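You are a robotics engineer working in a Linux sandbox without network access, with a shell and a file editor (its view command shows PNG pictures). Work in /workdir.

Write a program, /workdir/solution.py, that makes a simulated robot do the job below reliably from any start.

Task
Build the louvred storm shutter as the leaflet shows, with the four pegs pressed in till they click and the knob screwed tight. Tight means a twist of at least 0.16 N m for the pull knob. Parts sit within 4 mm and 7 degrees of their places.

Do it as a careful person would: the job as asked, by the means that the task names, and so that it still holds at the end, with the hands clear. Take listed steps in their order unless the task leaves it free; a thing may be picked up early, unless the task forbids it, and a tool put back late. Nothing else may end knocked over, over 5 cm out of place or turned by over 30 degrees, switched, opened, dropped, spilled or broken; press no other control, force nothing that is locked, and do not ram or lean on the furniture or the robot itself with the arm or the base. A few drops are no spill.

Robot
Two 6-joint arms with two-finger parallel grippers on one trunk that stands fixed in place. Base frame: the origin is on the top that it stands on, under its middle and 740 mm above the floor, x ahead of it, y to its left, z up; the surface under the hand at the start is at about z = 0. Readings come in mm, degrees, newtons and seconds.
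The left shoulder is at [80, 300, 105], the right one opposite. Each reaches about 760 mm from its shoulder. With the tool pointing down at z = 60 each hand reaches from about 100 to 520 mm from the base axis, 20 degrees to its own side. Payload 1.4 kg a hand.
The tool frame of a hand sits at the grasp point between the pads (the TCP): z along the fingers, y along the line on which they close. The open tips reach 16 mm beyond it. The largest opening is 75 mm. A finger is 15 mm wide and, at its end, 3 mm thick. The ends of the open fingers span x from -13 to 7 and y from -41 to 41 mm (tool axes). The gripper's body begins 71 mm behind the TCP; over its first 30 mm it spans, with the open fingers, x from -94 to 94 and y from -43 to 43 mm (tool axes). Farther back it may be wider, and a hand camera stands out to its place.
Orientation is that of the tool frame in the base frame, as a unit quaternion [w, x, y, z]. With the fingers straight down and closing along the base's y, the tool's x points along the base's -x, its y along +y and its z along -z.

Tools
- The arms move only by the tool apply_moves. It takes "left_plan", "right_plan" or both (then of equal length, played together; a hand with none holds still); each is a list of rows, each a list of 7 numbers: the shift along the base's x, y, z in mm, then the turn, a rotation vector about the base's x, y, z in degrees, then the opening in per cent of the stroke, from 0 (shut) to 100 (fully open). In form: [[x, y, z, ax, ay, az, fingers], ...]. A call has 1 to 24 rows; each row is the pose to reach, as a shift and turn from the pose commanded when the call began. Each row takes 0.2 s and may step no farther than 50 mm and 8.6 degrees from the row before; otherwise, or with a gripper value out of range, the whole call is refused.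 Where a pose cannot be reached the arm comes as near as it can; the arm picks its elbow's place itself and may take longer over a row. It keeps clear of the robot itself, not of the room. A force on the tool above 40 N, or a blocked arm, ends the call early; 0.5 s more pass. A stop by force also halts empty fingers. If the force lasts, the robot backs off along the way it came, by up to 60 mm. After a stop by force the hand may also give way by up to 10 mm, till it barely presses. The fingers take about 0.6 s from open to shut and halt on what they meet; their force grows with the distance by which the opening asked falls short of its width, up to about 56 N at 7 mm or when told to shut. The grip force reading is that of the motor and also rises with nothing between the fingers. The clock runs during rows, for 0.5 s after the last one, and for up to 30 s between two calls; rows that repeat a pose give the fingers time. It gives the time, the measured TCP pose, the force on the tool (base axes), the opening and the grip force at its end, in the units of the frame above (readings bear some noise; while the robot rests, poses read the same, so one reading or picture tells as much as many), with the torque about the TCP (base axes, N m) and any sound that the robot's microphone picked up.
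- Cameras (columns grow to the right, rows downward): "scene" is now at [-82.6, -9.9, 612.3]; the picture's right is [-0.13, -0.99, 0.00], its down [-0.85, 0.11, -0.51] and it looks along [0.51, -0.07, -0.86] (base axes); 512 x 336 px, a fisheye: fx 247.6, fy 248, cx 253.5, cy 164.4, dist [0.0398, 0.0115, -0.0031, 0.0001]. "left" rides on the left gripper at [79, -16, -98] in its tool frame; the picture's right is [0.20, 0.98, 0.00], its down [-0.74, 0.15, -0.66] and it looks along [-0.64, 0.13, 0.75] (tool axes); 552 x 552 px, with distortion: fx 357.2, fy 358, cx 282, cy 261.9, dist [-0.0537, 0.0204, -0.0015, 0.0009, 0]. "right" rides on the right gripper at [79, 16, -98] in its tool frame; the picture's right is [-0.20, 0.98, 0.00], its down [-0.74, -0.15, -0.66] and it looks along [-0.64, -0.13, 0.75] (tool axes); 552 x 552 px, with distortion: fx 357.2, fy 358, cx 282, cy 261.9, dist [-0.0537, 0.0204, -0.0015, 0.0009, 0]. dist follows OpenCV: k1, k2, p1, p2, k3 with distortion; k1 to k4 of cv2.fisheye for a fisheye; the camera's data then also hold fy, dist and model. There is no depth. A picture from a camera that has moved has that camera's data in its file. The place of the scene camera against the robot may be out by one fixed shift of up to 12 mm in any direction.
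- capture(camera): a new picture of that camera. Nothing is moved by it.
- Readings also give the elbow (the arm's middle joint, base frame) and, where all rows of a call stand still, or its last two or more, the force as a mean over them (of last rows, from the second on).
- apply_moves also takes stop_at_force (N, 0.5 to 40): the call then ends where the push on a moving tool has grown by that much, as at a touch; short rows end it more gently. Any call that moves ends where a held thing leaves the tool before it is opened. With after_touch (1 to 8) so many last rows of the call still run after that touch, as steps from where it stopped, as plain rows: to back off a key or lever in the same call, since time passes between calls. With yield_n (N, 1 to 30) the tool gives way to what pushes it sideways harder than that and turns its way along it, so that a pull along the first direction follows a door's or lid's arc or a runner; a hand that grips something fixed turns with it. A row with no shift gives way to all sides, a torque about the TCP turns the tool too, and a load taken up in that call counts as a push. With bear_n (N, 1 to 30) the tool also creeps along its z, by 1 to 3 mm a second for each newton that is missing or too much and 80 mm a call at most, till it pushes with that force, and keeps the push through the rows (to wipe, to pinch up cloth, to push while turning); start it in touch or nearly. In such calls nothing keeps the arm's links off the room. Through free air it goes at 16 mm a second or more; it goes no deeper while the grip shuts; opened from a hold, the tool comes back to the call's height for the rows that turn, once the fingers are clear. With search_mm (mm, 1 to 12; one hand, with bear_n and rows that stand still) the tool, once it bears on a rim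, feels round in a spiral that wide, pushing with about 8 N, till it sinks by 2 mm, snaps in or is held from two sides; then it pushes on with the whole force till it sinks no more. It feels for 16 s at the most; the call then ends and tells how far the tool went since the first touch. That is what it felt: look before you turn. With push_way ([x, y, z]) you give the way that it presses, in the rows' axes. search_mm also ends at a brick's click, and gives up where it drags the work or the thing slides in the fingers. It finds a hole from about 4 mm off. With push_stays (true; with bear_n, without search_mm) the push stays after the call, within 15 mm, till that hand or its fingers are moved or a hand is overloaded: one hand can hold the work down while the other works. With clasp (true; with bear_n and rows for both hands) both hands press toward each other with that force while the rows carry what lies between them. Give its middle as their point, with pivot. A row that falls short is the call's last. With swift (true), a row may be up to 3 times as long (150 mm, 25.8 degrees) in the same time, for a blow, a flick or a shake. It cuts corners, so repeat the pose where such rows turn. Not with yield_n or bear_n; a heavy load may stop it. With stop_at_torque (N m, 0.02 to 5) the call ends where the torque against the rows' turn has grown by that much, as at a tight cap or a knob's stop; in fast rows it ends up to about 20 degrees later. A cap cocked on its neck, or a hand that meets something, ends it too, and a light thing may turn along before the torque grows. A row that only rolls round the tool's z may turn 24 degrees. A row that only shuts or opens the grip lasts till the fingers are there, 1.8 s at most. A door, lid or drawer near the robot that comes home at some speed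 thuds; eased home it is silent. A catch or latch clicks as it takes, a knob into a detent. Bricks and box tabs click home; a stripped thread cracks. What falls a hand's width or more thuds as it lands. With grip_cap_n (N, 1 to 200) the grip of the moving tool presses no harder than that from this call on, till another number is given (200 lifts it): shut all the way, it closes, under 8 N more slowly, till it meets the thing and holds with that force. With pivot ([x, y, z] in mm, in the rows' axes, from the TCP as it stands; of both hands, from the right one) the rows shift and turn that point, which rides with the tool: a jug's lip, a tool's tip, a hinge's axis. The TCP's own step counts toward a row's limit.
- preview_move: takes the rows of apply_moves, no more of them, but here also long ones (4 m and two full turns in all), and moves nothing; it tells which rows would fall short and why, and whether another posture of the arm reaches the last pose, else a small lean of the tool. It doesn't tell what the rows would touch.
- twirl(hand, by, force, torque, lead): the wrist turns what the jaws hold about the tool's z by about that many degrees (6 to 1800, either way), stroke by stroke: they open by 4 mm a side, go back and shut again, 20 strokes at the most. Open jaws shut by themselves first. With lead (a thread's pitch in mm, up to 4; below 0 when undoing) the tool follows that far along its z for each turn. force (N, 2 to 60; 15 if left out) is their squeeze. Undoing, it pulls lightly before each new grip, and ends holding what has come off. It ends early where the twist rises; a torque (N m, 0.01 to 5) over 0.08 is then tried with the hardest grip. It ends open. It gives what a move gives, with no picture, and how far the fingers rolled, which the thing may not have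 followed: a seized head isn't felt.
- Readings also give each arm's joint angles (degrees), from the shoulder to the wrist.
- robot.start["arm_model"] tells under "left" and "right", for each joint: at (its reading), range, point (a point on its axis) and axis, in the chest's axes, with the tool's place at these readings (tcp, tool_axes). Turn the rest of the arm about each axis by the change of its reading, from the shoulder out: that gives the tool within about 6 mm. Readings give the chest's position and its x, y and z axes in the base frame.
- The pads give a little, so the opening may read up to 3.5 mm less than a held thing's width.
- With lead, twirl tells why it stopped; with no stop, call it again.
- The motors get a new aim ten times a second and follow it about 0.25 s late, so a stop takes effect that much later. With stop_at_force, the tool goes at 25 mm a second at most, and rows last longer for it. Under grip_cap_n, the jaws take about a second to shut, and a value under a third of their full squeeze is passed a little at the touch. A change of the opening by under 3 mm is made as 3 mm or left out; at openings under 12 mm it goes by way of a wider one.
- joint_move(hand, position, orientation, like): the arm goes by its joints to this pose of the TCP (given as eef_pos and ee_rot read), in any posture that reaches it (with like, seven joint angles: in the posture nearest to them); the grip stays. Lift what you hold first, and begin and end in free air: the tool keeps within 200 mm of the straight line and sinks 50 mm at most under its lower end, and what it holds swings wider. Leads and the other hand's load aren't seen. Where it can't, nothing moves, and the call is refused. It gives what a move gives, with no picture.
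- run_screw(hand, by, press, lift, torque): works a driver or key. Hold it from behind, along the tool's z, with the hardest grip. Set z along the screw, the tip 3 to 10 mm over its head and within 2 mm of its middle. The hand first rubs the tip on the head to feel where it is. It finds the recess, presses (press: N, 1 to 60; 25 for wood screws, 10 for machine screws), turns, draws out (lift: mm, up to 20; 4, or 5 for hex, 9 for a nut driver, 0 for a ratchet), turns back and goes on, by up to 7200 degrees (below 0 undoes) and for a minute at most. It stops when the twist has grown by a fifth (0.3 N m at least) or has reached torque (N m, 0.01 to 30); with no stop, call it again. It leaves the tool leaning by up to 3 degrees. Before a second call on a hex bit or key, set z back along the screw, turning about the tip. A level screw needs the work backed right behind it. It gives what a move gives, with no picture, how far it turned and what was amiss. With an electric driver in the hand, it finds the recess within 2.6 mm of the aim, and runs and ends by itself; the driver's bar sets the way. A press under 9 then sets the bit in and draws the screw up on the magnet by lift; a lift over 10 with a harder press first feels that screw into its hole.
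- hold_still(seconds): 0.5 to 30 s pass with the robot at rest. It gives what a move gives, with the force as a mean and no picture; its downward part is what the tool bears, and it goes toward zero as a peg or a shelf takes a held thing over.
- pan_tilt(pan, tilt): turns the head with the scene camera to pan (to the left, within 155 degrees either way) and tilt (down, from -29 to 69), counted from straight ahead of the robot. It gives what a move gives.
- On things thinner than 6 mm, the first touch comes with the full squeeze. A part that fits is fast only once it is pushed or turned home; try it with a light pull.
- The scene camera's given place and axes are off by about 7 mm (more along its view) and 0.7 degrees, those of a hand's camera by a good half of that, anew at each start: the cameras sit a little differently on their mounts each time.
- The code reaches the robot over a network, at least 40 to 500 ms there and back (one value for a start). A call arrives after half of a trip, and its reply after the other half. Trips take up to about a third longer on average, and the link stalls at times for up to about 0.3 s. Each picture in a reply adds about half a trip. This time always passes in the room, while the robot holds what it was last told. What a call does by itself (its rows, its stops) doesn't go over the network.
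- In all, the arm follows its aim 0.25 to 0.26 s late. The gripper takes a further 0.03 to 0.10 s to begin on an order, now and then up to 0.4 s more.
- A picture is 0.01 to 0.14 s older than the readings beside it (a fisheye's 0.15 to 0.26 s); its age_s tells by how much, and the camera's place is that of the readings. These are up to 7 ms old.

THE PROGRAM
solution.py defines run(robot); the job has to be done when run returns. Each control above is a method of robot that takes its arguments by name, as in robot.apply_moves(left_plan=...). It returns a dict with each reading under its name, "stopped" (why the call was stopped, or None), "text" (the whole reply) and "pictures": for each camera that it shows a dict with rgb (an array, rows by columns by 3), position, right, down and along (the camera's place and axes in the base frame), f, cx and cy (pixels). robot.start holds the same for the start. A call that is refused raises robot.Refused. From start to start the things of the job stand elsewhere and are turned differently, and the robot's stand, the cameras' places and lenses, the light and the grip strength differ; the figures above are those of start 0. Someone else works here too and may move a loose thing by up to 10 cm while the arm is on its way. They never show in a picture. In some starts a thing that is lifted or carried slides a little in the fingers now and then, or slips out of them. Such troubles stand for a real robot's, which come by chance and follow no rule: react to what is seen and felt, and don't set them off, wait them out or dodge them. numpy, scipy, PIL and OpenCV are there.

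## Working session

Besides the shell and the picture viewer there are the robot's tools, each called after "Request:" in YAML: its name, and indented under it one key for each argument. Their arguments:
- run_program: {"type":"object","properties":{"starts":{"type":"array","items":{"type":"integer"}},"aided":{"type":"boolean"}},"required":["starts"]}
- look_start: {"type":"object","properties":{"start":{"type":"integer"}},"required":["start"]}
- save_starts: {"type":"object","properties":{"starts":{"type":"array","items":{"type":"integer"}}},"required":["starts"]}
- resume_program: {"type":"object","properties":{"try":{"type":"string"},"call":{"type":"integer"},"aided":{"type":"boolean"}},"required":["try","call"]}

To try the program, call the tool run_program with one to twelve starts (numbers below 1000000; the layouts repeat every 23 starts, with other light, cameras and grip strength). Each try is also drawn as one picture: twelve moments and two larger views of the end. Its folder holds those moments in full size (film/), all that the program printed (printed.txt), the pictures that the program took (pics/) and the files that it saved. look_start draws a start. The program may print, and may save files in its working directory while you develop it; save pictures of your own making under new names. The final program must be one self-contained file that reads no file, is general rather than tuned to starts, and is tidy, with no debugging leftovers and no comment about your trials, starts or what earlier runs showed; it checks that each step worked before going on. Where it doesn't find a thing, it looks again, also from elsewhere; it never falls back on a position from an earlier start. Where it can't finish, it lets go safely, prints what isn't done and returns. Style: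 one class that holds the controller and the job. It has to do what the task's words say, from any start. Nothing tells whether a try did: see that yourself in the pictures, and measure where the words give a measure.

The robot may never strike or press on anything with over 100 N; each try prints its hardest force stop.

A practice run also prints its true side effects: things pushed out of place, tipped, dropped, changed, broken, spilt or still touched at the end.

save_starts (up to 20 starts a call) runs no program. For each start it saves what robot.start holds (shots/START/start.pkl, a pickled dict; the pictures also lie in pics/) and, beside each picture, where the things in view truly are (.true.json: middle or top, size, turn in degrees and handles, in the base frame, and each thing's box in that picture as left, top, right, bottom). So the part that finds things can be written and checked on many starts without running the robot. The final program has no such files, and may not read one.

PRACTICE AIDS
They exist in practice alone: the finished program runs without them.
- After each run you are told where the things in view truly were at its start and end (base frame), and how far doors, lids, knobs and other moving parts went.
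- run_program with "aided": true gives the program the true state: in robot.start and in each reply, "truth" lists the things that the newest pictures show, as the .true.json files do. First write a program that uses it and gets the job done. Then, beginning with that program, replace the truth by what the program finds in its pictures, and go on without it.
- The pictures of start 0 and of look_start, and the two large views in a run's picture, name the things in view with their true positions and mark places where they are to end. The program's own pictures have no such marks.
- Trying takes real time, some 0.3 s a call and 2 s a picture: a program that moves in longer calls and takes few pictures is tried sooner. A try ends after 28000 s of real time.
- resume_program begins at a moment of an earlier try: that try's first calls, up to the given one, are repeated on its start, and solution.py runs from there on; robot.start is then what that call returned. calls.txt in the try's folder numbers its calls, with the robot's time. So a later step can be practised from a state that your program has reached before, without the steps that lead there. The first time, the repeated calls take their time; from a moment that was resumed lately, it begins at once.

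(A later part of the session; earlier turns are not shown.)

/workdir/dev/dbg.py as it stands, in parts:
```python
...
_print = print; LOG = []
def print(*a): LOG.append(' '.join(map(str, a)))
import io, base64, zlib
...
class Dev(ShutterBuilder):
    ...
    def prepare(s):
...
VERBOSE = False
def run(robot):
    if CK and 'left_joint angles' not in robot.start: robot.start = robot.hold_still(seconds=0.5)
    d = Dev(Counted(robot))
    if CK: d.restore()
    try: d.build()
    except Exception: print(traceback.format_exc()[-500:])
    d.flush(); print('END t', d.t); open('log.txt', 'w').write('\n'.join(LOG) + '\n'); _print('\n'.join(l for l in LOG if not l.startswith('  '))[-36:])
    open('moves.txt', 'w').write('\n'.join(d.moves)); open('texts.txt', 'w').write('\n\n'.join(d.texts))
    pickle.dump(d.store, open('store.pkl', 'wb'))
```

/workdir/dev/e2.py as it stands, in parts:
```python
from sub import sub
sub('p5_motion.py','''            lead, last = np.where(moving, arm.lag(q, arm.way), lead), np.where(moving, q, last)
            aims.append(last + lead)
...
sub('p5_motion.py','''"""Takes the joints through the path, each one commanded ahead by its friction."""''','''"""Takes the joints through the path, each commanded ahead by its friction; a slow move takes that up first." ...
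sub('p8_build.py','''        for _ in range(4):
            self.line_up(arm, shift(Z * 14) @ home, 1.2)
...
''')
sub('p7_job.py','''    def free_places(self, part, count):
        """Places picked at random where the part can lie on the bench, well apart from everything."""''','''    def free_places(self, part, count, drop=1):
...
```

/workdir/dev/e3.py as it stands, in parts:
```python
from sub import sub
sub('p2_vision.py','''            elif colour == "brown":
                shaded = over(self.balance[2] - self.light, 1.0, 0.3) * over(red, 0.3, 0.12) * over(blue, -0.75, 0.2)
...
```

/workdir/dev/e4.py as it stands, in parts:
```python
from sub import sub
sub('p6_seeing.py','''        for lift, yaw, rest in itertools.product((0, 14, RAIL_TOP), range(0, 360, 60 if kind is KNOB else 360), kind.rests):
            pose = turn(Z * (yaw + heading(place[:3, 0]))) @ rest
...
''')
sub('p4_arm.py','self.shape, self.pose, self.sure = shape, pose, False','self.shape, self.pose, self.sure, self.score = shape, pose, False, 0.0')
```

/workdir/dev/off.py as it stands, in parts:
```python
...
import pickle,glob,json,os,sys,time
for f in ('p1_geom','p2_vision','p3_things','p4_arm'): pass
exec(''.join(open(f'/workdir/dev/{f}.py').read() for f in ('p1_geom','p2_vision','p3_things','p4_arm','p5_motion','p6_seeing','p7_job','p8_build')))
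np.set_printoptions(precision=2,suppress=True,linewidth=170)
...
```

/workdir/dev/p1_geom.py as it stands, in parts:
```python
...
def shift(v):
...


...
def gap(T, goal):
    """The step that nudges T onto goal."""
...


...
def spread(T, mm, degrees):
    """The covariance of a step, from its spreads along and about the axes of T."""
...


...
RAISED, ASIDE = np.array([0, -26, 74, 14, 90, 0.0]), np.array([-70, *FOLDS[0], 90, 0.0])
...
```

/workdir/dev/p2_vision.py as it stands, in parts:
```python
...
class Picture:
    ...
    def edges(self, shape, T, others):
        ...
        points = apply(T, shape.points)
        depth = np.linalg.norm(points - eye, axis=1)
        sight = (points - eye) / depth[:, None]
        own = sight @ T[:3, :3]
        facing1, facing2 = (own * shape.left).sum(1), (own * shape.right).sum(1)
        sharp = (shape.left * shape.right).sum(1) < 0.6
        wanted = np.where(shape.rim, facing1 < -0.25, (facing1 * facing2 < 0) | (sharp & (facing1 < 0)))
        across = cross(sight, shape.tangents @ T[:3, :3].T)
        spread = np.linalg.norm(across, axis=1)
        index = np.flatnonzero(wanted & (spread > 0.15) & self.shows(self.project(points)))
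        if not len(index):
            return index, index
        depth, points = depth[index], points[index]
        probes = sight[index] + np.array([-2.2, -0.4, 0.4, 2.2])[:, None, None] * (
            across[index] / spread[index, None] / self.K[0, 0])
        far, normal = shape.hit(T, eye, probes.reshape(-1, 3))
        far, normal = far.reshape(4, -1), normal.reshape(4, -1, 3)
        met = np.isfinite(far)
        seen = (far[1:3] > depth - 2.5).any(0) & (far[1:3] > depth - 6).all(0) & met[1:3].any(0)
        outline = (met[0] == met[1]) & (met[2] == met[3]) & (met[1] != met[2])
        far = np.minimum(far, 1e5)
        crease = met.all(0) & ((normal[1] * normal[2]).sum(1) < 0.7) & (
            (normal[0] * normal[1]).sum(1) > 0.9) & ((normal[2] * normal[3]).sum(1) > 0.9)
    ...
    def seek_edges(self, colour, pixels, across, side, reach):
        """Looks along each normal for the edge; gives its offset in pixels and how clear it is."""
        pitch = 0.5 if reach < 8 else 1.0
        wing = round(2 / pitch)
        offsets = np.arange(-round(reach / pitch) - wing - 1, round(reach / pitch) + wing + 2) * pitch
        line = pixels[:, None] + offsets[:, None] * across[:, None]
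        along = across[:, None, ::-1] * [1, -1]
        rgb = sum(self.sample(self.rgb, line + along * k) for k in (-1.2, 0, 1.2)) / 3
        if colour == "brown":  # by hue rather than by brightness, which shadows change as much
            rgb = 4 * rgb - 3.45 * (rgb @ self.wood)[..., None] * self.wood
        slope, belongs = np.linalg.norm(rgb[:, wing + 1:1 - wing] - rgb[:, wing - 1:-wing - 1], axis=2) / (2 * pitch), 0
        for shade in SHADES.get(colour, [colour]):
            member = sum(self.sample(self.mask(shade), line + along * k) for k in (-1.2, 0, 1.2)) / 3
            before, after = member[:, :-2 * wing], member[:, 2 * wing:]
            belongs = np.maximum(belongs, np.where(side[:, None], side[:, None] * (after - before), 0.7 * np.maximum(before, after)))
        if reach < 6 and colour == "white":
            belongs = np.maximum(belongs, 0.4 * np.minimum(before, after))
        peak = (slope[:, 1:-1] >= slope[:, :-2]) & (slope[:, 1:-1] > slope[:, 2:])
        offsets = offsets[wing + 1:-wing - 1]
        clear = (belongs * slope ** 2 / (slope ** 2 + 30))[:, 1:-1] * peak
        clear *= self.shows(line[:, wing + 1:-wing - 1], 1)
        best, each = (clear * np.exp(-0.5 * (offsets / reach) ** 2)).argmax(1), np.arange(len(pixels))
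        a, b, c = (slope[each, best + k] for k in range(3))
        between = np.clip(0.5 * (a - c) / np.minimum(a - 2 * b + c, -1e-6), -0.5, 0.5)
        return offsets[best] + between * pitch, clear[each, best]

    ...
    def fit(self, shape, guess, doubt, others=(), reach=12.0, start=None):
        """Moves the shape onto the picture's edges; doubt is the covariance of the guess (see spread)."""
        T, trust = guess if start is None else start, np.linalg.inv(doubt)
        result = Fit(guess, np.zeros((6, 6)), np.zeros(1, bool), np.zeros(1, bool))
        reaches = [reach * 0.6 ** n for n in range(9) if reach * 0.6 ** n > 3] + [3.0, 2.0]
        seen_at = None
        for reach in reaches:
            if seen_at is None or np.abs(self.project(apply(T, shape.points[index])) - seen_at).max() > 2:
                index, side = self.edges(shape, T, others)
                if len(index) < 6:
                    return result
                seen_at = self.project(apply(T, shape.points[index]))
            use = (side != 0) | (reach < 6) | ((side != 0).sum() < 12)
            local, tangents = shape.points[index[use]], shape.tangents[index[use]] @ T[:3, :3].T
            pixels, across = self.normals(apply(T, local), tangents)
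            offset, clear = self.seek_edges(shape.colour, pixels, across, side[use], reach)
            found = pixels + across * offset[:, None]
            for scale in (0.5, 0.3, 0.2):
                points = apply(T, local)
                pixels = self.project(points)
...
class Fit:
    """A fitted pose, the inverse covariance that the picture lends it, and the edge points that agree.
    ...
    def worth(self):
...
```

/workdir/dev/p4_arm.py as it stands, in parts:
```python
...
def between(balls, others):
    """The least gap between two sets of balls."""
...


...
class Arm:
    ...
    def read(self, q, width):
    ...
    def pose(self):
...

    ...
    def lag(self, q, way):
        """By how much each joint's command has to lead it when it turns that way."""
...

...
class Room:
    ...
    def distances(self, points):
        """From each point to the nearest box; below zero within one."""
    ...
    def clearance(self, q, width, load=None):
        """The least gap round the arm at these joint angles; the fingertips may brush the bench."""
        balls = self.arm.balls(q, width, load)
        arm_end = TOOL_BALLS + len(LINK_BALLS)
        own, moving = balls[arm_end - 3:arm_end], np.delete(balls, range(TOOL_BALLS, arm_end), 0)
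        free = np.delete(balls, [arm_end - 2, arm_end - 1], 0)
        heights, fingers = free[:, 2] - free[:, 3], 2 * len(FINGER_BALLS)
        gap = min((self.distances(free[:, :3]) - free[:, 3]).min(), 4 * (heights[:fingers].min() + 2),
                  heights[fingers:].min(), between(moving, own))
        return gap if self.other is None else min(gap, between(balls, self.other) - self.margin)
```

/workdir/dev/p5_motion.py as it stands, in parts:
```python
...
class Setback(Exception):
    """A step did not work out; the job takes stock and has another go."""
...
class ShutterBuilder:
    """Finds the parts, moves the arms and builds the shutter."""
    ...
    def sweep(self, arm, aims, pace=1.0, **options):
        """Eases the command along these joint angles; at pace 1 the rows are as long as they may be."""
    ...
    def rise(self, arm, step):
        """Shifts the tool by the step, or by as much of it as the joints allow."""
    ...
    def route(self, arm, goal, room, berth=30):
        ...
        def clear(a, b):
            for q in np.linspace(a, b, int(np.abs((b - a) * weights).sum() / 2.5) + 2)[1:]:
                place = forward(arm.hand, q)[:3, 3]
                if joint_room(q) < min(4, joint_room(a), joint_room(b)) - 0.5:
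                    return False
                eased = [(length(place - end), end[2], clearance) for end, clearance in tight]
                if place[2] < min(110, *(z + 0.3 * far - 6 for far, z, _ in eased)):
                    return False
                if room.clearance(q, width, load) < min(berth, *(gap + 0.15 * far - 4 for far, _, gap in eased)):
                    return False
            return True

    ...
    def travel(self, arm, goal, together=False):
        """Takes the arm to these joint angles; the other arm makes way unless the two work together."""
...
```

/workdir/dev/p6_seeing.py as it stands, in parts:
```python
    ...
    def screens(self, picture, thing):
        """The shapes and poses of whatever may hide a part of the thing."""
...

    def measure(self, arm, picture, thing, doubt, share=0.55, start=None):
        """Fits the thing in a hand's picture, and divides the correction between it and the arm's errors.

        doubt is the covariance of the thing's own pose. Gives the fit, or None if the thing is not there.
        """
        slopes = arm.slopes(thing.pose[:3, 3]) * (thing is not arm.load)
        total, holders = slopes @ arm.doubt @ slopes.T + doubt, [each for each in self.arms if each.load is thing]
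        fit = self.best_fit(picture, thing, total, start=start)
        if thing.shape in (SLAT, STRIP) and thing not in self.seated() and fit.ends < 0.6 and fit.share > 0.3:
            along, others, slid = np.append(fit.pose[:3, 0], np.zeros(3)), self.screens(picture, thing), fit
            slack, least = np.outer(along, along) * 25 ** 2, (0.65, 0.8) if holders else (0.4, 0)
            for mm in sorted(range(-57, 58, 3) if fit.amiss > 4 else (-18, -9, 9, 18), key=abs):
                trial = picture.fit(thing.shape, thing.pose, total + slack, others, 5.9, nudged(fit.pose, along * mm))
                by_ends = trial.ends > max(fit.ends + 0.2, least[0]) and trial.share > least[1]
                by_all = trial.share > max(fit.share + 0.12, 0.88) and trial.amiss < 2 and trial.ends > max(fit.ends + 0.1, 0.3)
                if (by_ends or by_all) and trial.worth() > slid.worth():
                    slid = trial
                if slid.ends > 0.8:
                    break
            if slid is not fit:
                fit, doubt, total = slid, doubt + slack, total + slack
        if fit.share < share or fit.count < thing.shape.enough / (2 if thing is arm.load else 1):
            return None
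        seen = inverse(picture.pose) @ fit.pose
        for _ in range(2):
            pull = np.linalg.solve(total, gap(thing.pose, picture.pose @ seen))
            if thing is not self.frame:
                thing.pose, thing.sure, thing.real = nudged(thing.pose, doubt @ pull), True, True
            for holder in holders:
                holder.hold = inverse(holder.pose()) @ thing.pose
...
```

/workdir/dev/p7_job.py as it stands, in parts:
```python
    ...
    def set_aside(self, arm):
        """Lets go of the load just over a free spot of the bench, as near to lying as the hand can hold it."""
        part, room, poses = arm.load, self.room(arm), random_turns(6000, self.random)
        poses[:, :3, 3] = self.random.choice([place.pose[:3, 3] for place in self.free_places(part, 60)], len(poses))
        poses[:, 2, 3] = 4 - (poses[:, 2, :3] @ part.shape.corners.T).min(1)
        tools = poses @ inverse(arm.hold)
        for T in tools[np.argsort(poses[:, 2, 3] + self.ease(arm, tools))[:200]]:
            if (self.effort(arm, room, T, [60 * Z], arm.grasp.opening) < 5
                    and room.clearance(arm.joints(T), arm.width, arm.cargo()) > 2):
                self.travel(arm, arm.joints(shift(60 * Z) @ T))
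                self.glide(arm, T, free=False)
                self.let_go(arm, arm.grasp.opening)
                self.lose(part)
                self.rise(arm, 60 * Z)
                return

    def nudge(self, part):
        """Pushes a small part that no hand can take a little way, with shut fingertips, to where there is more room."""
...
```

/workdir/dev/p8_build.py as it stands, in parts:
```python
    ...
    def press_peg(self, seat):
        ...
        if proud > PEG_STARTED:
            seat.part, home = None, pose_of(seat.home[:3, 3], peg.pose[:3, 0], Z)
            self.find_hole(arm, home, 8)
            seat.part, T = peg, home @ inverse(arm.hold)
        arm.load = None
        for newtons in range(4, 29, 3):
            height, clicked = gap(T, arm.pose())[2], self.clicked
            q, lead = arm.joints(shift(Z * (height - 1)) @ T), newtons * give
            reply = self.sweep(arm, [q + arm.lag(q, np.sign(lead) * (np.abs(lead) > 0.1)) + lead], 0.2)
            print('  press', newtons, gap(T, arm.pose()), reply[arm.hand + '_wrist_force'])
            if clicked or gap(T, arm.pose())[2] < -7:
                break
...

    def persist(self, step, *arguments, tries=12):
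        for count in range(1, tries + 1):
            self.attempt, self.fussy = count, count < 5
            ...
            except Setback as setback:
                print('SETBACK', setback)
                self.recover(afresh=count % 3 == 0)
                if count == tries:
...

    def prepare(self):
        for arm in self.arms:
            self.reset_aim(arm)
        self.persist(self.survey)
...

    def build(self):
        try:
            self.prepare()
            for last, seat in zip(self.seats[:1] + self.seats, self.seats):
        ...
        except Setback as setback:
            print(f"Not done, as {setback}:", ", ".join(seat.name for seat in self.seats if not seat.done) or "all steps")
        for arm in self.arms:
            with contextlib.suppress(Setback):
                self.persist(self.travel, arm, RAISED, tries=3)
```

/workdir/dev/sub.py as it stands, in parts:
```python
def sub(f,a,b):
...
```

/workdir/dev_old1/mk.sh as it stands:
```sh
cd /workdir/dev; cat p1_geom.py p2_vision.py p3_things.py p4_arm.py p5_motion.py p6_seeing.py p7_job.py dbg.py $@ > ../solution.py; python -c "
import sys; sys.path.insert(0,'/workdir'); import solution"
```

View /workdir/v/a.png

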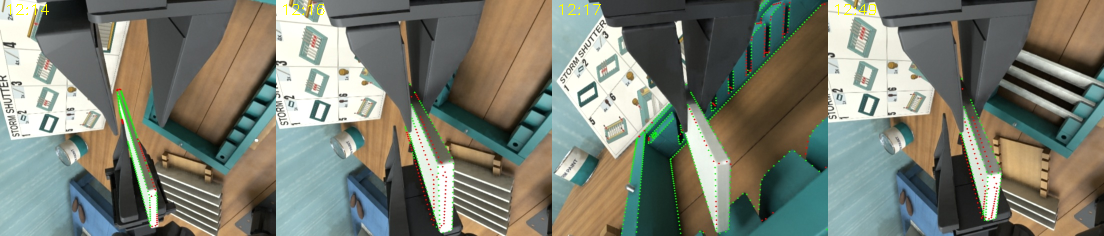

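```bash
cd /workdir/dev; cat > e.py <<'EOF'
from sub import sub
import re
s=open('p6_seeing.py').read()
a=s.index("            along, others, slid = np.append(fit.pose[:3, 0]"); b=s.index("        if fit.share < share or fit.count <")
s=s[:a]+'''            along = np.append(fit.pose[:3, 0], np.zeros(3))
            slack, span = np.outer(along, along) * 25 ** 2, 15 if holders and thing is not arm.load else 57
            slid = self.slid_fit(picture, thing, fit, total + slack, span, (0.65, 0.8) if holders else (0.4, 0))
            if slid is not fit:
                fit, doubt, total = slid, doubt + slack, total + slack
'''+s[b:]
s=s.replace('''    def measure(self, arm, picture, thing, doubt, share=0.55, start=None):
''','''    def slid_fit(self, picture, thing, fit, doubt, span, least):
        """Slides a long part up to span along itself, for a fit whose ends and share reach the least values."""
        others, best = self.screens(picture, thing), fit
        for mm in sorted(range(-span, span + 1, 3) if fit.amiss > 4 else (-18, -9, 9, 18), key=abs):
            slid = picture.fit(thing.shape, thing.pose, doubt, others, 5.9, fit.pose @ shift(X * mm))
            by_ends = slid.ends > max(fit.ends + 0.2, least[0]) and slid.share > least[1]
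            by_all = slid.share > max(fit.share + 0.12, 0.88) and slid.ends > max(fit.ends + 0.1, 0.3)
            if (by_ends or by_all and slid.amiss < 2) and slid.worth() > best.worth():
                best = slid
            if best.ends > 0.8:
                break
        return best

    def measure(self, arm, picture, thing, doubt, share=0.55, start=None):
''')
s=s.replace('trials','options')
open('p6_seeing.py','w').write(s)
sub('p7_job.py','''                self.rise(arm, 60 * Z)
                return
''','''                self.rise(arm, 60 * Z)
                return
        raise Setback(f"the {arm.hand} hand finds no place for the {part.shape.name}")
''')
sub('p8_build.py','''    def persist(self, step, *arguments, tries=12):
        for count''','''    def withdraw(self, arm):
        """Empties the hand and raises it clear of the work."""
        if arm.load:
            self.set_aside(arm)
        self.travel(arm, RAISED)

    def persist(self, step, *arguments, tries=12):
        """Does a step, taking stock after each setback; the later attempts put up with poorer pictures."""
        for count''')
sub('p8_build.py','''self.persist(self.travel, arm, RAISED, tries=3)''','''self.persist(self.withdraw, arm, tries=4)''')
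sub('p8_build.py','''                print('SETBACK', setback)
''','''                print(f"Setback: {setback}.")
''')
sub('p8_build.py','''            reply = self.sweep(arm, [q + arm.lag(q, np.sign(lead) * (np.abs(lead) > 0.1)) + lead], 0.2)
            print('  press', newtons, gap(T, arm.pose()), reply[arm.hand + '_wrist_force'])''','''            self.sweep(arm, [q + arm.lag(q, np.sign(lead) * (np.abs(lead) > 0.1)) + lead], 0.2)
            print('  press', newtons, gap(T, arm.pose()), self.last[arm.hand + '_wrist_force'])''')
sub('p8_build.py','''    def prepare(self):
''','''    def prepare(self):
        """Finds the frame and gets both arms to agree with it."""
''')
sub('p8_build.py','''    def build(self):
''','''    def build(self):
        """Follows the leaflet to its end, or says what is left undone."""
''')
sub('p8_build.py','''            print(f"Not done, as {setback}:", ", ".join(seat.name for seat in self.seats if not seat.done) or "all steps")
''','''            undone = ", ".join(seat.name for seat in self.seats if not seat.done)
            print(f"Not done, as {setback}: {undone or 'all steps'}.")
''')
sub('p2_vision.py','''        spread = np.linalg.norm(across, axis=1)
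        index = np.flatnonzero(wanted & (spread > 0.15)''','''        sine = np.linalg.norm(across, axis=1)
        index = np.flatnonzero(wanted & (sine > 0.15)''')
sub('p2_vision.py','across[index] / spread[index, None]','across[index] / sine[index, None]')
sub('p2_vision.py','''        between = np.clip(0.5''','''        vertex = np.clip(0.5''')
sub('p2_vision.py','offsets[best] + between * pitch','offsets[best] + vertex * pitch')
sub('p4_arm.py','''        gap = min((self.distances(free[:, :3]) - free[:, 3]).min(), 4 * (heights[:fingers].min() + 2),
                  heights[fingers:].min(), between(moving, own))
        return gap if self.other is None else min(gap, between(balls, self.other) - self.margin)''','''        least = min((self.distances(free[:, :3]) - free[:, 3]).min(), 4 * (heights[:fingers].min() + 2),
                    heights[fingers:].min(), between(moving, own))
        return least if self.other is None else min(least, between(balls, self.other) - self.margin)''')
sub('p5_motion.py','*(gap + 0.15 * far - 4 for far, _, gap in eased)','*(free + 0.15 * far - 4 for far, _, free in eased)')
sub('dbg.py',"def print(*a): LOG.append(' '.join(map(str, a)))","def print(*a): LOG.append(' '.join(map(str, a)).replace('Setback:', 'SETBACK'))")
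EOF
python e.py; cat > final.py <<'EOF'
import re
s=''.join(open(f'/workdir/dev/{f}.py').read() for f in ('p1_geom','p2_vision','p3_things','p4_arm','p5_motion','p6_seeing','p7_job','p8_build'))
s=re.sub(r"(?m)^ *print\('  .*\n","",s)
old=re.search(r"        result = Fit\(T, evidence, good, (.*)\)\n        result.marks.*\n        return result\n",s)
s=s.replace(old[0],f"        return Fit(T, evidence, good, {old[1]})\n")
s=s.replace("        result = Fit(guess, np.zeros((6, 6)), np.zeros(1, bool), np.zeros(1, bool))\n","").replace("                    return result\n","                    return Fit(guess, np.zeros((6, 6)), np.zeros(1, bool), np.zeros(1, bool))\n")
s+='\n\ndef run(robot):\n    ShutterBuilder(robot).build()\n'
open('/workdir/dev/final_solution.py','w').write(s)
EOF
python final.py; wc -l final_solution.py; grep -n "print(" final_solution.py; python -m pyflakes final_solution.py 2>&1 | head; awk 'length>120{print FILENAME":"FNR": "$0}' p[1-8]_[a-z]*.py | grep -v "p2_old\|print('  "
```

```text
2237 final_solution.py
277:    def footprint(self, T, cell):
1357:            score = cv2.filter2D(view[window], -1, kind.footprint(turn(Z * yaw) @ rest, CELL))
2204:                print(f"Setback: {setback}.")
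2227:            print("The shutter is built.")
2230:            print(f"Not done, as {setback}: {undone or 'all steps'}.")
python3.13: No module named pyflakes
p2_vision.py:225:             belongs = np.maximum(belongs, np.where(side[:, None], side[:, None] * (after - before), 0.7 * np.maximum(before, after)))
p3_things.py:112:            + [grasp for s in (1, -1) for grasp in pinches(np.array([8, 5 * s, -12.5]), -X, s * Y, 12, 41, (-50.5,), cost=5)]
p5_motion.py:182:                     rotvec = min(step[3:], step[3:] - 360 * unit(step[3:] + 1e-9), key=lambda v: length(v - rows[-1][3:6]))
p5_motion.py:265:                 path = self.route(other, goal, self.room(other, margin=30)) if crowding(goal) < 0.8 * crowding(other.q) else None
p6_seeing.py:35:             if (each is not thing and each.shape not in (TRUNK, WALL, HOLDER, REST) and (each.sure or each.shape is not BLOCK)
p6_seeing.py:129:         costs = (4 * np.abs(far / distance - 1) + 4 * sights[:, 2] / far + np.linalg.norm(postures - arm.q, axis=1) / 100
p6_seeing.py:220:             perches += [(lift, side * math.degrees(lift / kind.radius)) for lift in (6, RAIL_TOP / 2) for side in (1, -1)]
p6_seeing.py:261:         scores, headings = self.matches(self.plan_view(picture, "bright" if kind is RACK else kind.colour, level), kind, rest)
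p6_seeing.py:282:         """Looks all over a close picture for a part that is not where it was thought to be; gives whether it is in it."""
p6_seeing.py:397:         points = points[np.argsort(cdist(points, haunts).min(1) + [250 * self.searched.count(tuple(p)) for p in points])]
p7_job.py:220:         tips = combined(fan(Z, range(0, 360, 30)), fan(Y, (0, -15, -30, -45)), DOWN, fan(Z, range(0, 360, 45)), shift(-15 * Z))
p8_build.py:81:         end = min(ends, key=lambda end: self.ease(arm, staged(end, 72, -3, 5, 1) @ inverse(arm.hold)) - end @ ends[0] / 2)
p8_build.py:108:             return shift(rise * Z + ahead * near + aside * inward) @ heel @ turn(cross(Z, near) * lean) @ inverse(heel) @ home
p8_build.py:132:             if self.measure(arm, picture, strip, spread(strip.pose, [0.8, 0.7 * loose, 0.2], [0.2, 0.05, 0.2 * loose]), share):
p8_build.py:184:                     options.append((effort + 6 * np.abs(give[3:]).sum() + angle(T[:3, 2], -Z) / 10, arm, grasp, T, give))
p8_build.py:239:         runs = [[n for n, _ in run] for usable, run in itertools.groupby(enumerate(free), lambda each: each[1]) if usable]
p8_build.py:311:         slats = [Seat(f"slat {n + 1}", SLAT, F @ shift([0, 102 - SLOT_PITCH * n, 23.9]) @ lean, (F @ lean)[:3, 2], 10, 62)
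p8_build.py:347:             insert = {SLAT: self.insert_slat, STRIP: self.lay_strip, PEG: self.start_peg, KNOB: self.start_knob}[seat.kind]
```

```bash
cd /workdir/dev; ls; cat mk.sh; cat final.py; wc -l p[1-8]_[a-z]*.py; awk 'length>120{print FILENAME":"FNR": "$0}' p[1-8]_[a-z]*.py | grep -v p2_old
```

```text
ba.py
base.py
ck.py
ck_.py
ctl0.py
dbg.py
ds.py
dv.py
e.py
e1.py
e2.py
e3.py
e4.py
final.py
final_solution.py
frame_ba.py
frame_fit.py
fz.py
grip.pkl
grip_ba.py
grip_fit.py
guard.pkl
guard.py
guard2.py
kin_fit.py
kin_probe.py
lagfit.py
lay0.pkl
lay1.pkl
lay10.pkl
lay11.pkl
lay12.pkl
lay13.pkl
lay14.pkl
lay15.pkl
lay16.pkl
lay17.pkl
lay18.pkl
lay19.pkl
lay2.pkl
lay20.pkl
lay21.pkl
lay22.pkl
lay3.pkl
lay4.pkl
lay5.pkl
lay6.pkl
lay7.pkl
lay8.pkl
lay9.pkl
lg.sh
mk.sh
ms.py
near_.py
o0.txt
o1.txt
o2.txt
off.py
oldlay
p1_geom.py
p2_old.py
p2_vision.py
p3_things.py
p4_arm.py
p5_motion.py
p6_seeing.py
p7_job.py
p8_build.py
sheet.py
sm.py
sub.py
t1.py
t10.py
t11.py
t12.py
t13.py
t14.py
t15.py
t16.py
t17.py
t18.py
t19.py
t2.py
t20.py
t21.py
t22.py
t23.py
t24.py
t25.py
t26.py
t27.py
t28.py
t29.py
t3.py
t30.py
t31.py
t32.py
t33.py
t34.py
t35.py
t36.py
t37.py
t38.py
t39.py
t4.py
t40.py
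t41.py
t42.py
t42_036_start46.pkl
t42_036_start55.pkl
t43.py
t44.py
t45.py
t46.py
t47.py
t48.py
t49.py
t5.py
t50.py
t51.py
t52.py
t53.py
t54.py
t55.py
t56.py
t57.py
t6.py
t7.py
t8.py
t9.py
t_slid.py
t_sw.py
t_sw2.py
tl.py
tour.pkl
tour.py
tri.py
truth.py
x1.py
x10.py
x11.py
x12.py
x13.py
x14.py
x15.py
x16.py
x17.py
x18.py
x2.py
x20.py
x21.py
x22.py
x23.py
x3.py
x4.py
x5.py
x6.py
x7.py
x8.py
x9.py
z.py
zo.py
zoom.py
cd /workdir/dev; cat p1_geom.py p2_vision.py p3_things.py p4_arm.py p5_motion.py p6_seeing.py p7_job.py p8_build.py dbg.py $@ > ../solution.py; python -c "
import sys; sys.path.insert(0,'/workdir'); import solution"
import re
s=''.join(open(f'/workdir/dev/{f}.py').read() for f in ('p1_geom','p2_vision','p3_things','p4_arm','p5_motion','p6_seeing','p7_job','p8_build'))
s=re.sub(r"(?m)^ *print\('  .*\n","",s)
old=re.search(r"        result = Fit\(T, evidence, good, (.*)\)\n        result.marks.*\n        return result\n",s)
s=s.replace(old[0],f"        return Fit(T, evidence, good, {old[1]})\n")
s=s.replace("        result = Fit(guess, np.zeros((6, 6)), np.zeros(1, bool), np.zeros(1, bool))\n","").replace("                    return result\n","                    return Fit(guess, np.zeros((6, 6)), np.zeros(1, bool), np.zeros(1, bool))\n")
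s+='\n\ndef run(robot):\n    ShutterBuilder(robot).build()\n'
open('/workdir/dev/final_solution.py','w').write(s)
   212 p1_geom.py
   257 p2_old.py
   291 p2_vision.py
   148 p3_things.py
   203 p4_arm.py
   298 p5_motion.py
   406 p6_seeing.py
   294 p7_job.py
   399 p8_build.py
  2508 total
p2_vision.py:225:             belongs = np.maximum(belongs, np.where(side[:, None], side[:, None] * (after - before), 0.7 * np.maximum(before, after)))
p3_things.py:112:            + [grasp for s in (1, -1) for grasp in pinches(np.array([8, 5 * s, -12.5]), -X, s * Y, 12, 41, (-50.5,), cost=5)]
p5_motion.py:182:                     rotvec = min(step[3:], step[3:] - 360 * unit(step[3:] + 1e-9), key=lambda v: length(v - rows[-1][3:6]))
p5_motion.py:265:                 path = self.route(other, goal, self.room(other, margin=30)) if crowding(goal) < 0.8 * crowding(other.q) else None
p6_seeing.py:35:             if (each is not thing and each.shape not in (TRUNK, WALL, HOLDER, REST) and (each.sure or each.shape is not BLOCK)
p6_seeing.py:129:         costs = (4 * np.abs(far / distance - 1) + 4 * sights[:, 2] / far + np.linalg.norm(postures - arm.q, axis=1) / 100
p6_seeing.py:220:             perches += [(lift, side * math.degrees(lift / kind.radius)) for lift in (6, RAIL_TOP / 2) for side in (1, -1)]
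p6_seeing.py:261:         scores, headings = self.matches(self.plan_view(picture, "bright" if kind is RACK else kind.colour, level), kind, rest)
p6_seeing.py:282:         """Looks all over a close picture for a part that is not where it was thought to be; gives whether it is in it."""
p6_seeing.py:397:         points = points[np.argsort(cdist(points, haunts).min(1) + [250 * self.searched.count(tuple(p)) for p in points])]
p7_job.py:220:         tips = combined(fan(Z, range(0, 360, 30)), fan(Y, (0, -15, -30, -45)), DOWN, fan(Z, range(0, 360, 45)), shift(-15 * Z))
p8_build.py:81:         end = min(ends, key=lambda end: self.ease(arm, staged(end, 72, -3, 5, 1) @ inverse(arm.hold)) - end @ ends[0] / 2)
p8_build.py:108:             return shift(rise * Z + ahead * near + aside * inward) @ heel @ turn(cross(Z, near) * lean) @ inverse(heel) @ home
p8_build.py:132:             if self.measure(arm, picture, strip, spread(strip.pose, [0.8, 0.7 * loose, 0.2], [0.2, 0.05, 0.2 * loose]), share):
p8_build.py:184:                     options.append((effort + 6 * np.abs(give[3:]).sum() + angle(T[:3, 2], -Z) / 10, arm, grasp, T, give))
p8_build.py:192:         print('  press with', best[0].hand, least, min(option[0] for option in options), angle(best[2][:3, 2], -Z), best[0].joints(best[2]))
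p8_build.py:239:         runs = [[n for n, _ in run] for usable, run in itertools.groupby(enumerate(free), lambda each: each[1]) if usable]
p8_build.py:311:         slats = [Seat(f"slat {n + 1}", SLAT, F @ shift([0, 102 - SLOT_PITCH * n, 23.9]) @ lean, (F @ lean)[:3, 2], 10, 62)
p8_build.py:347:             insert = {SLAT: self.insert_slat, STRIP: self.lay_strip, PEG: self.start_peg, KNOB: self.start_knob}[seat.kind]
```

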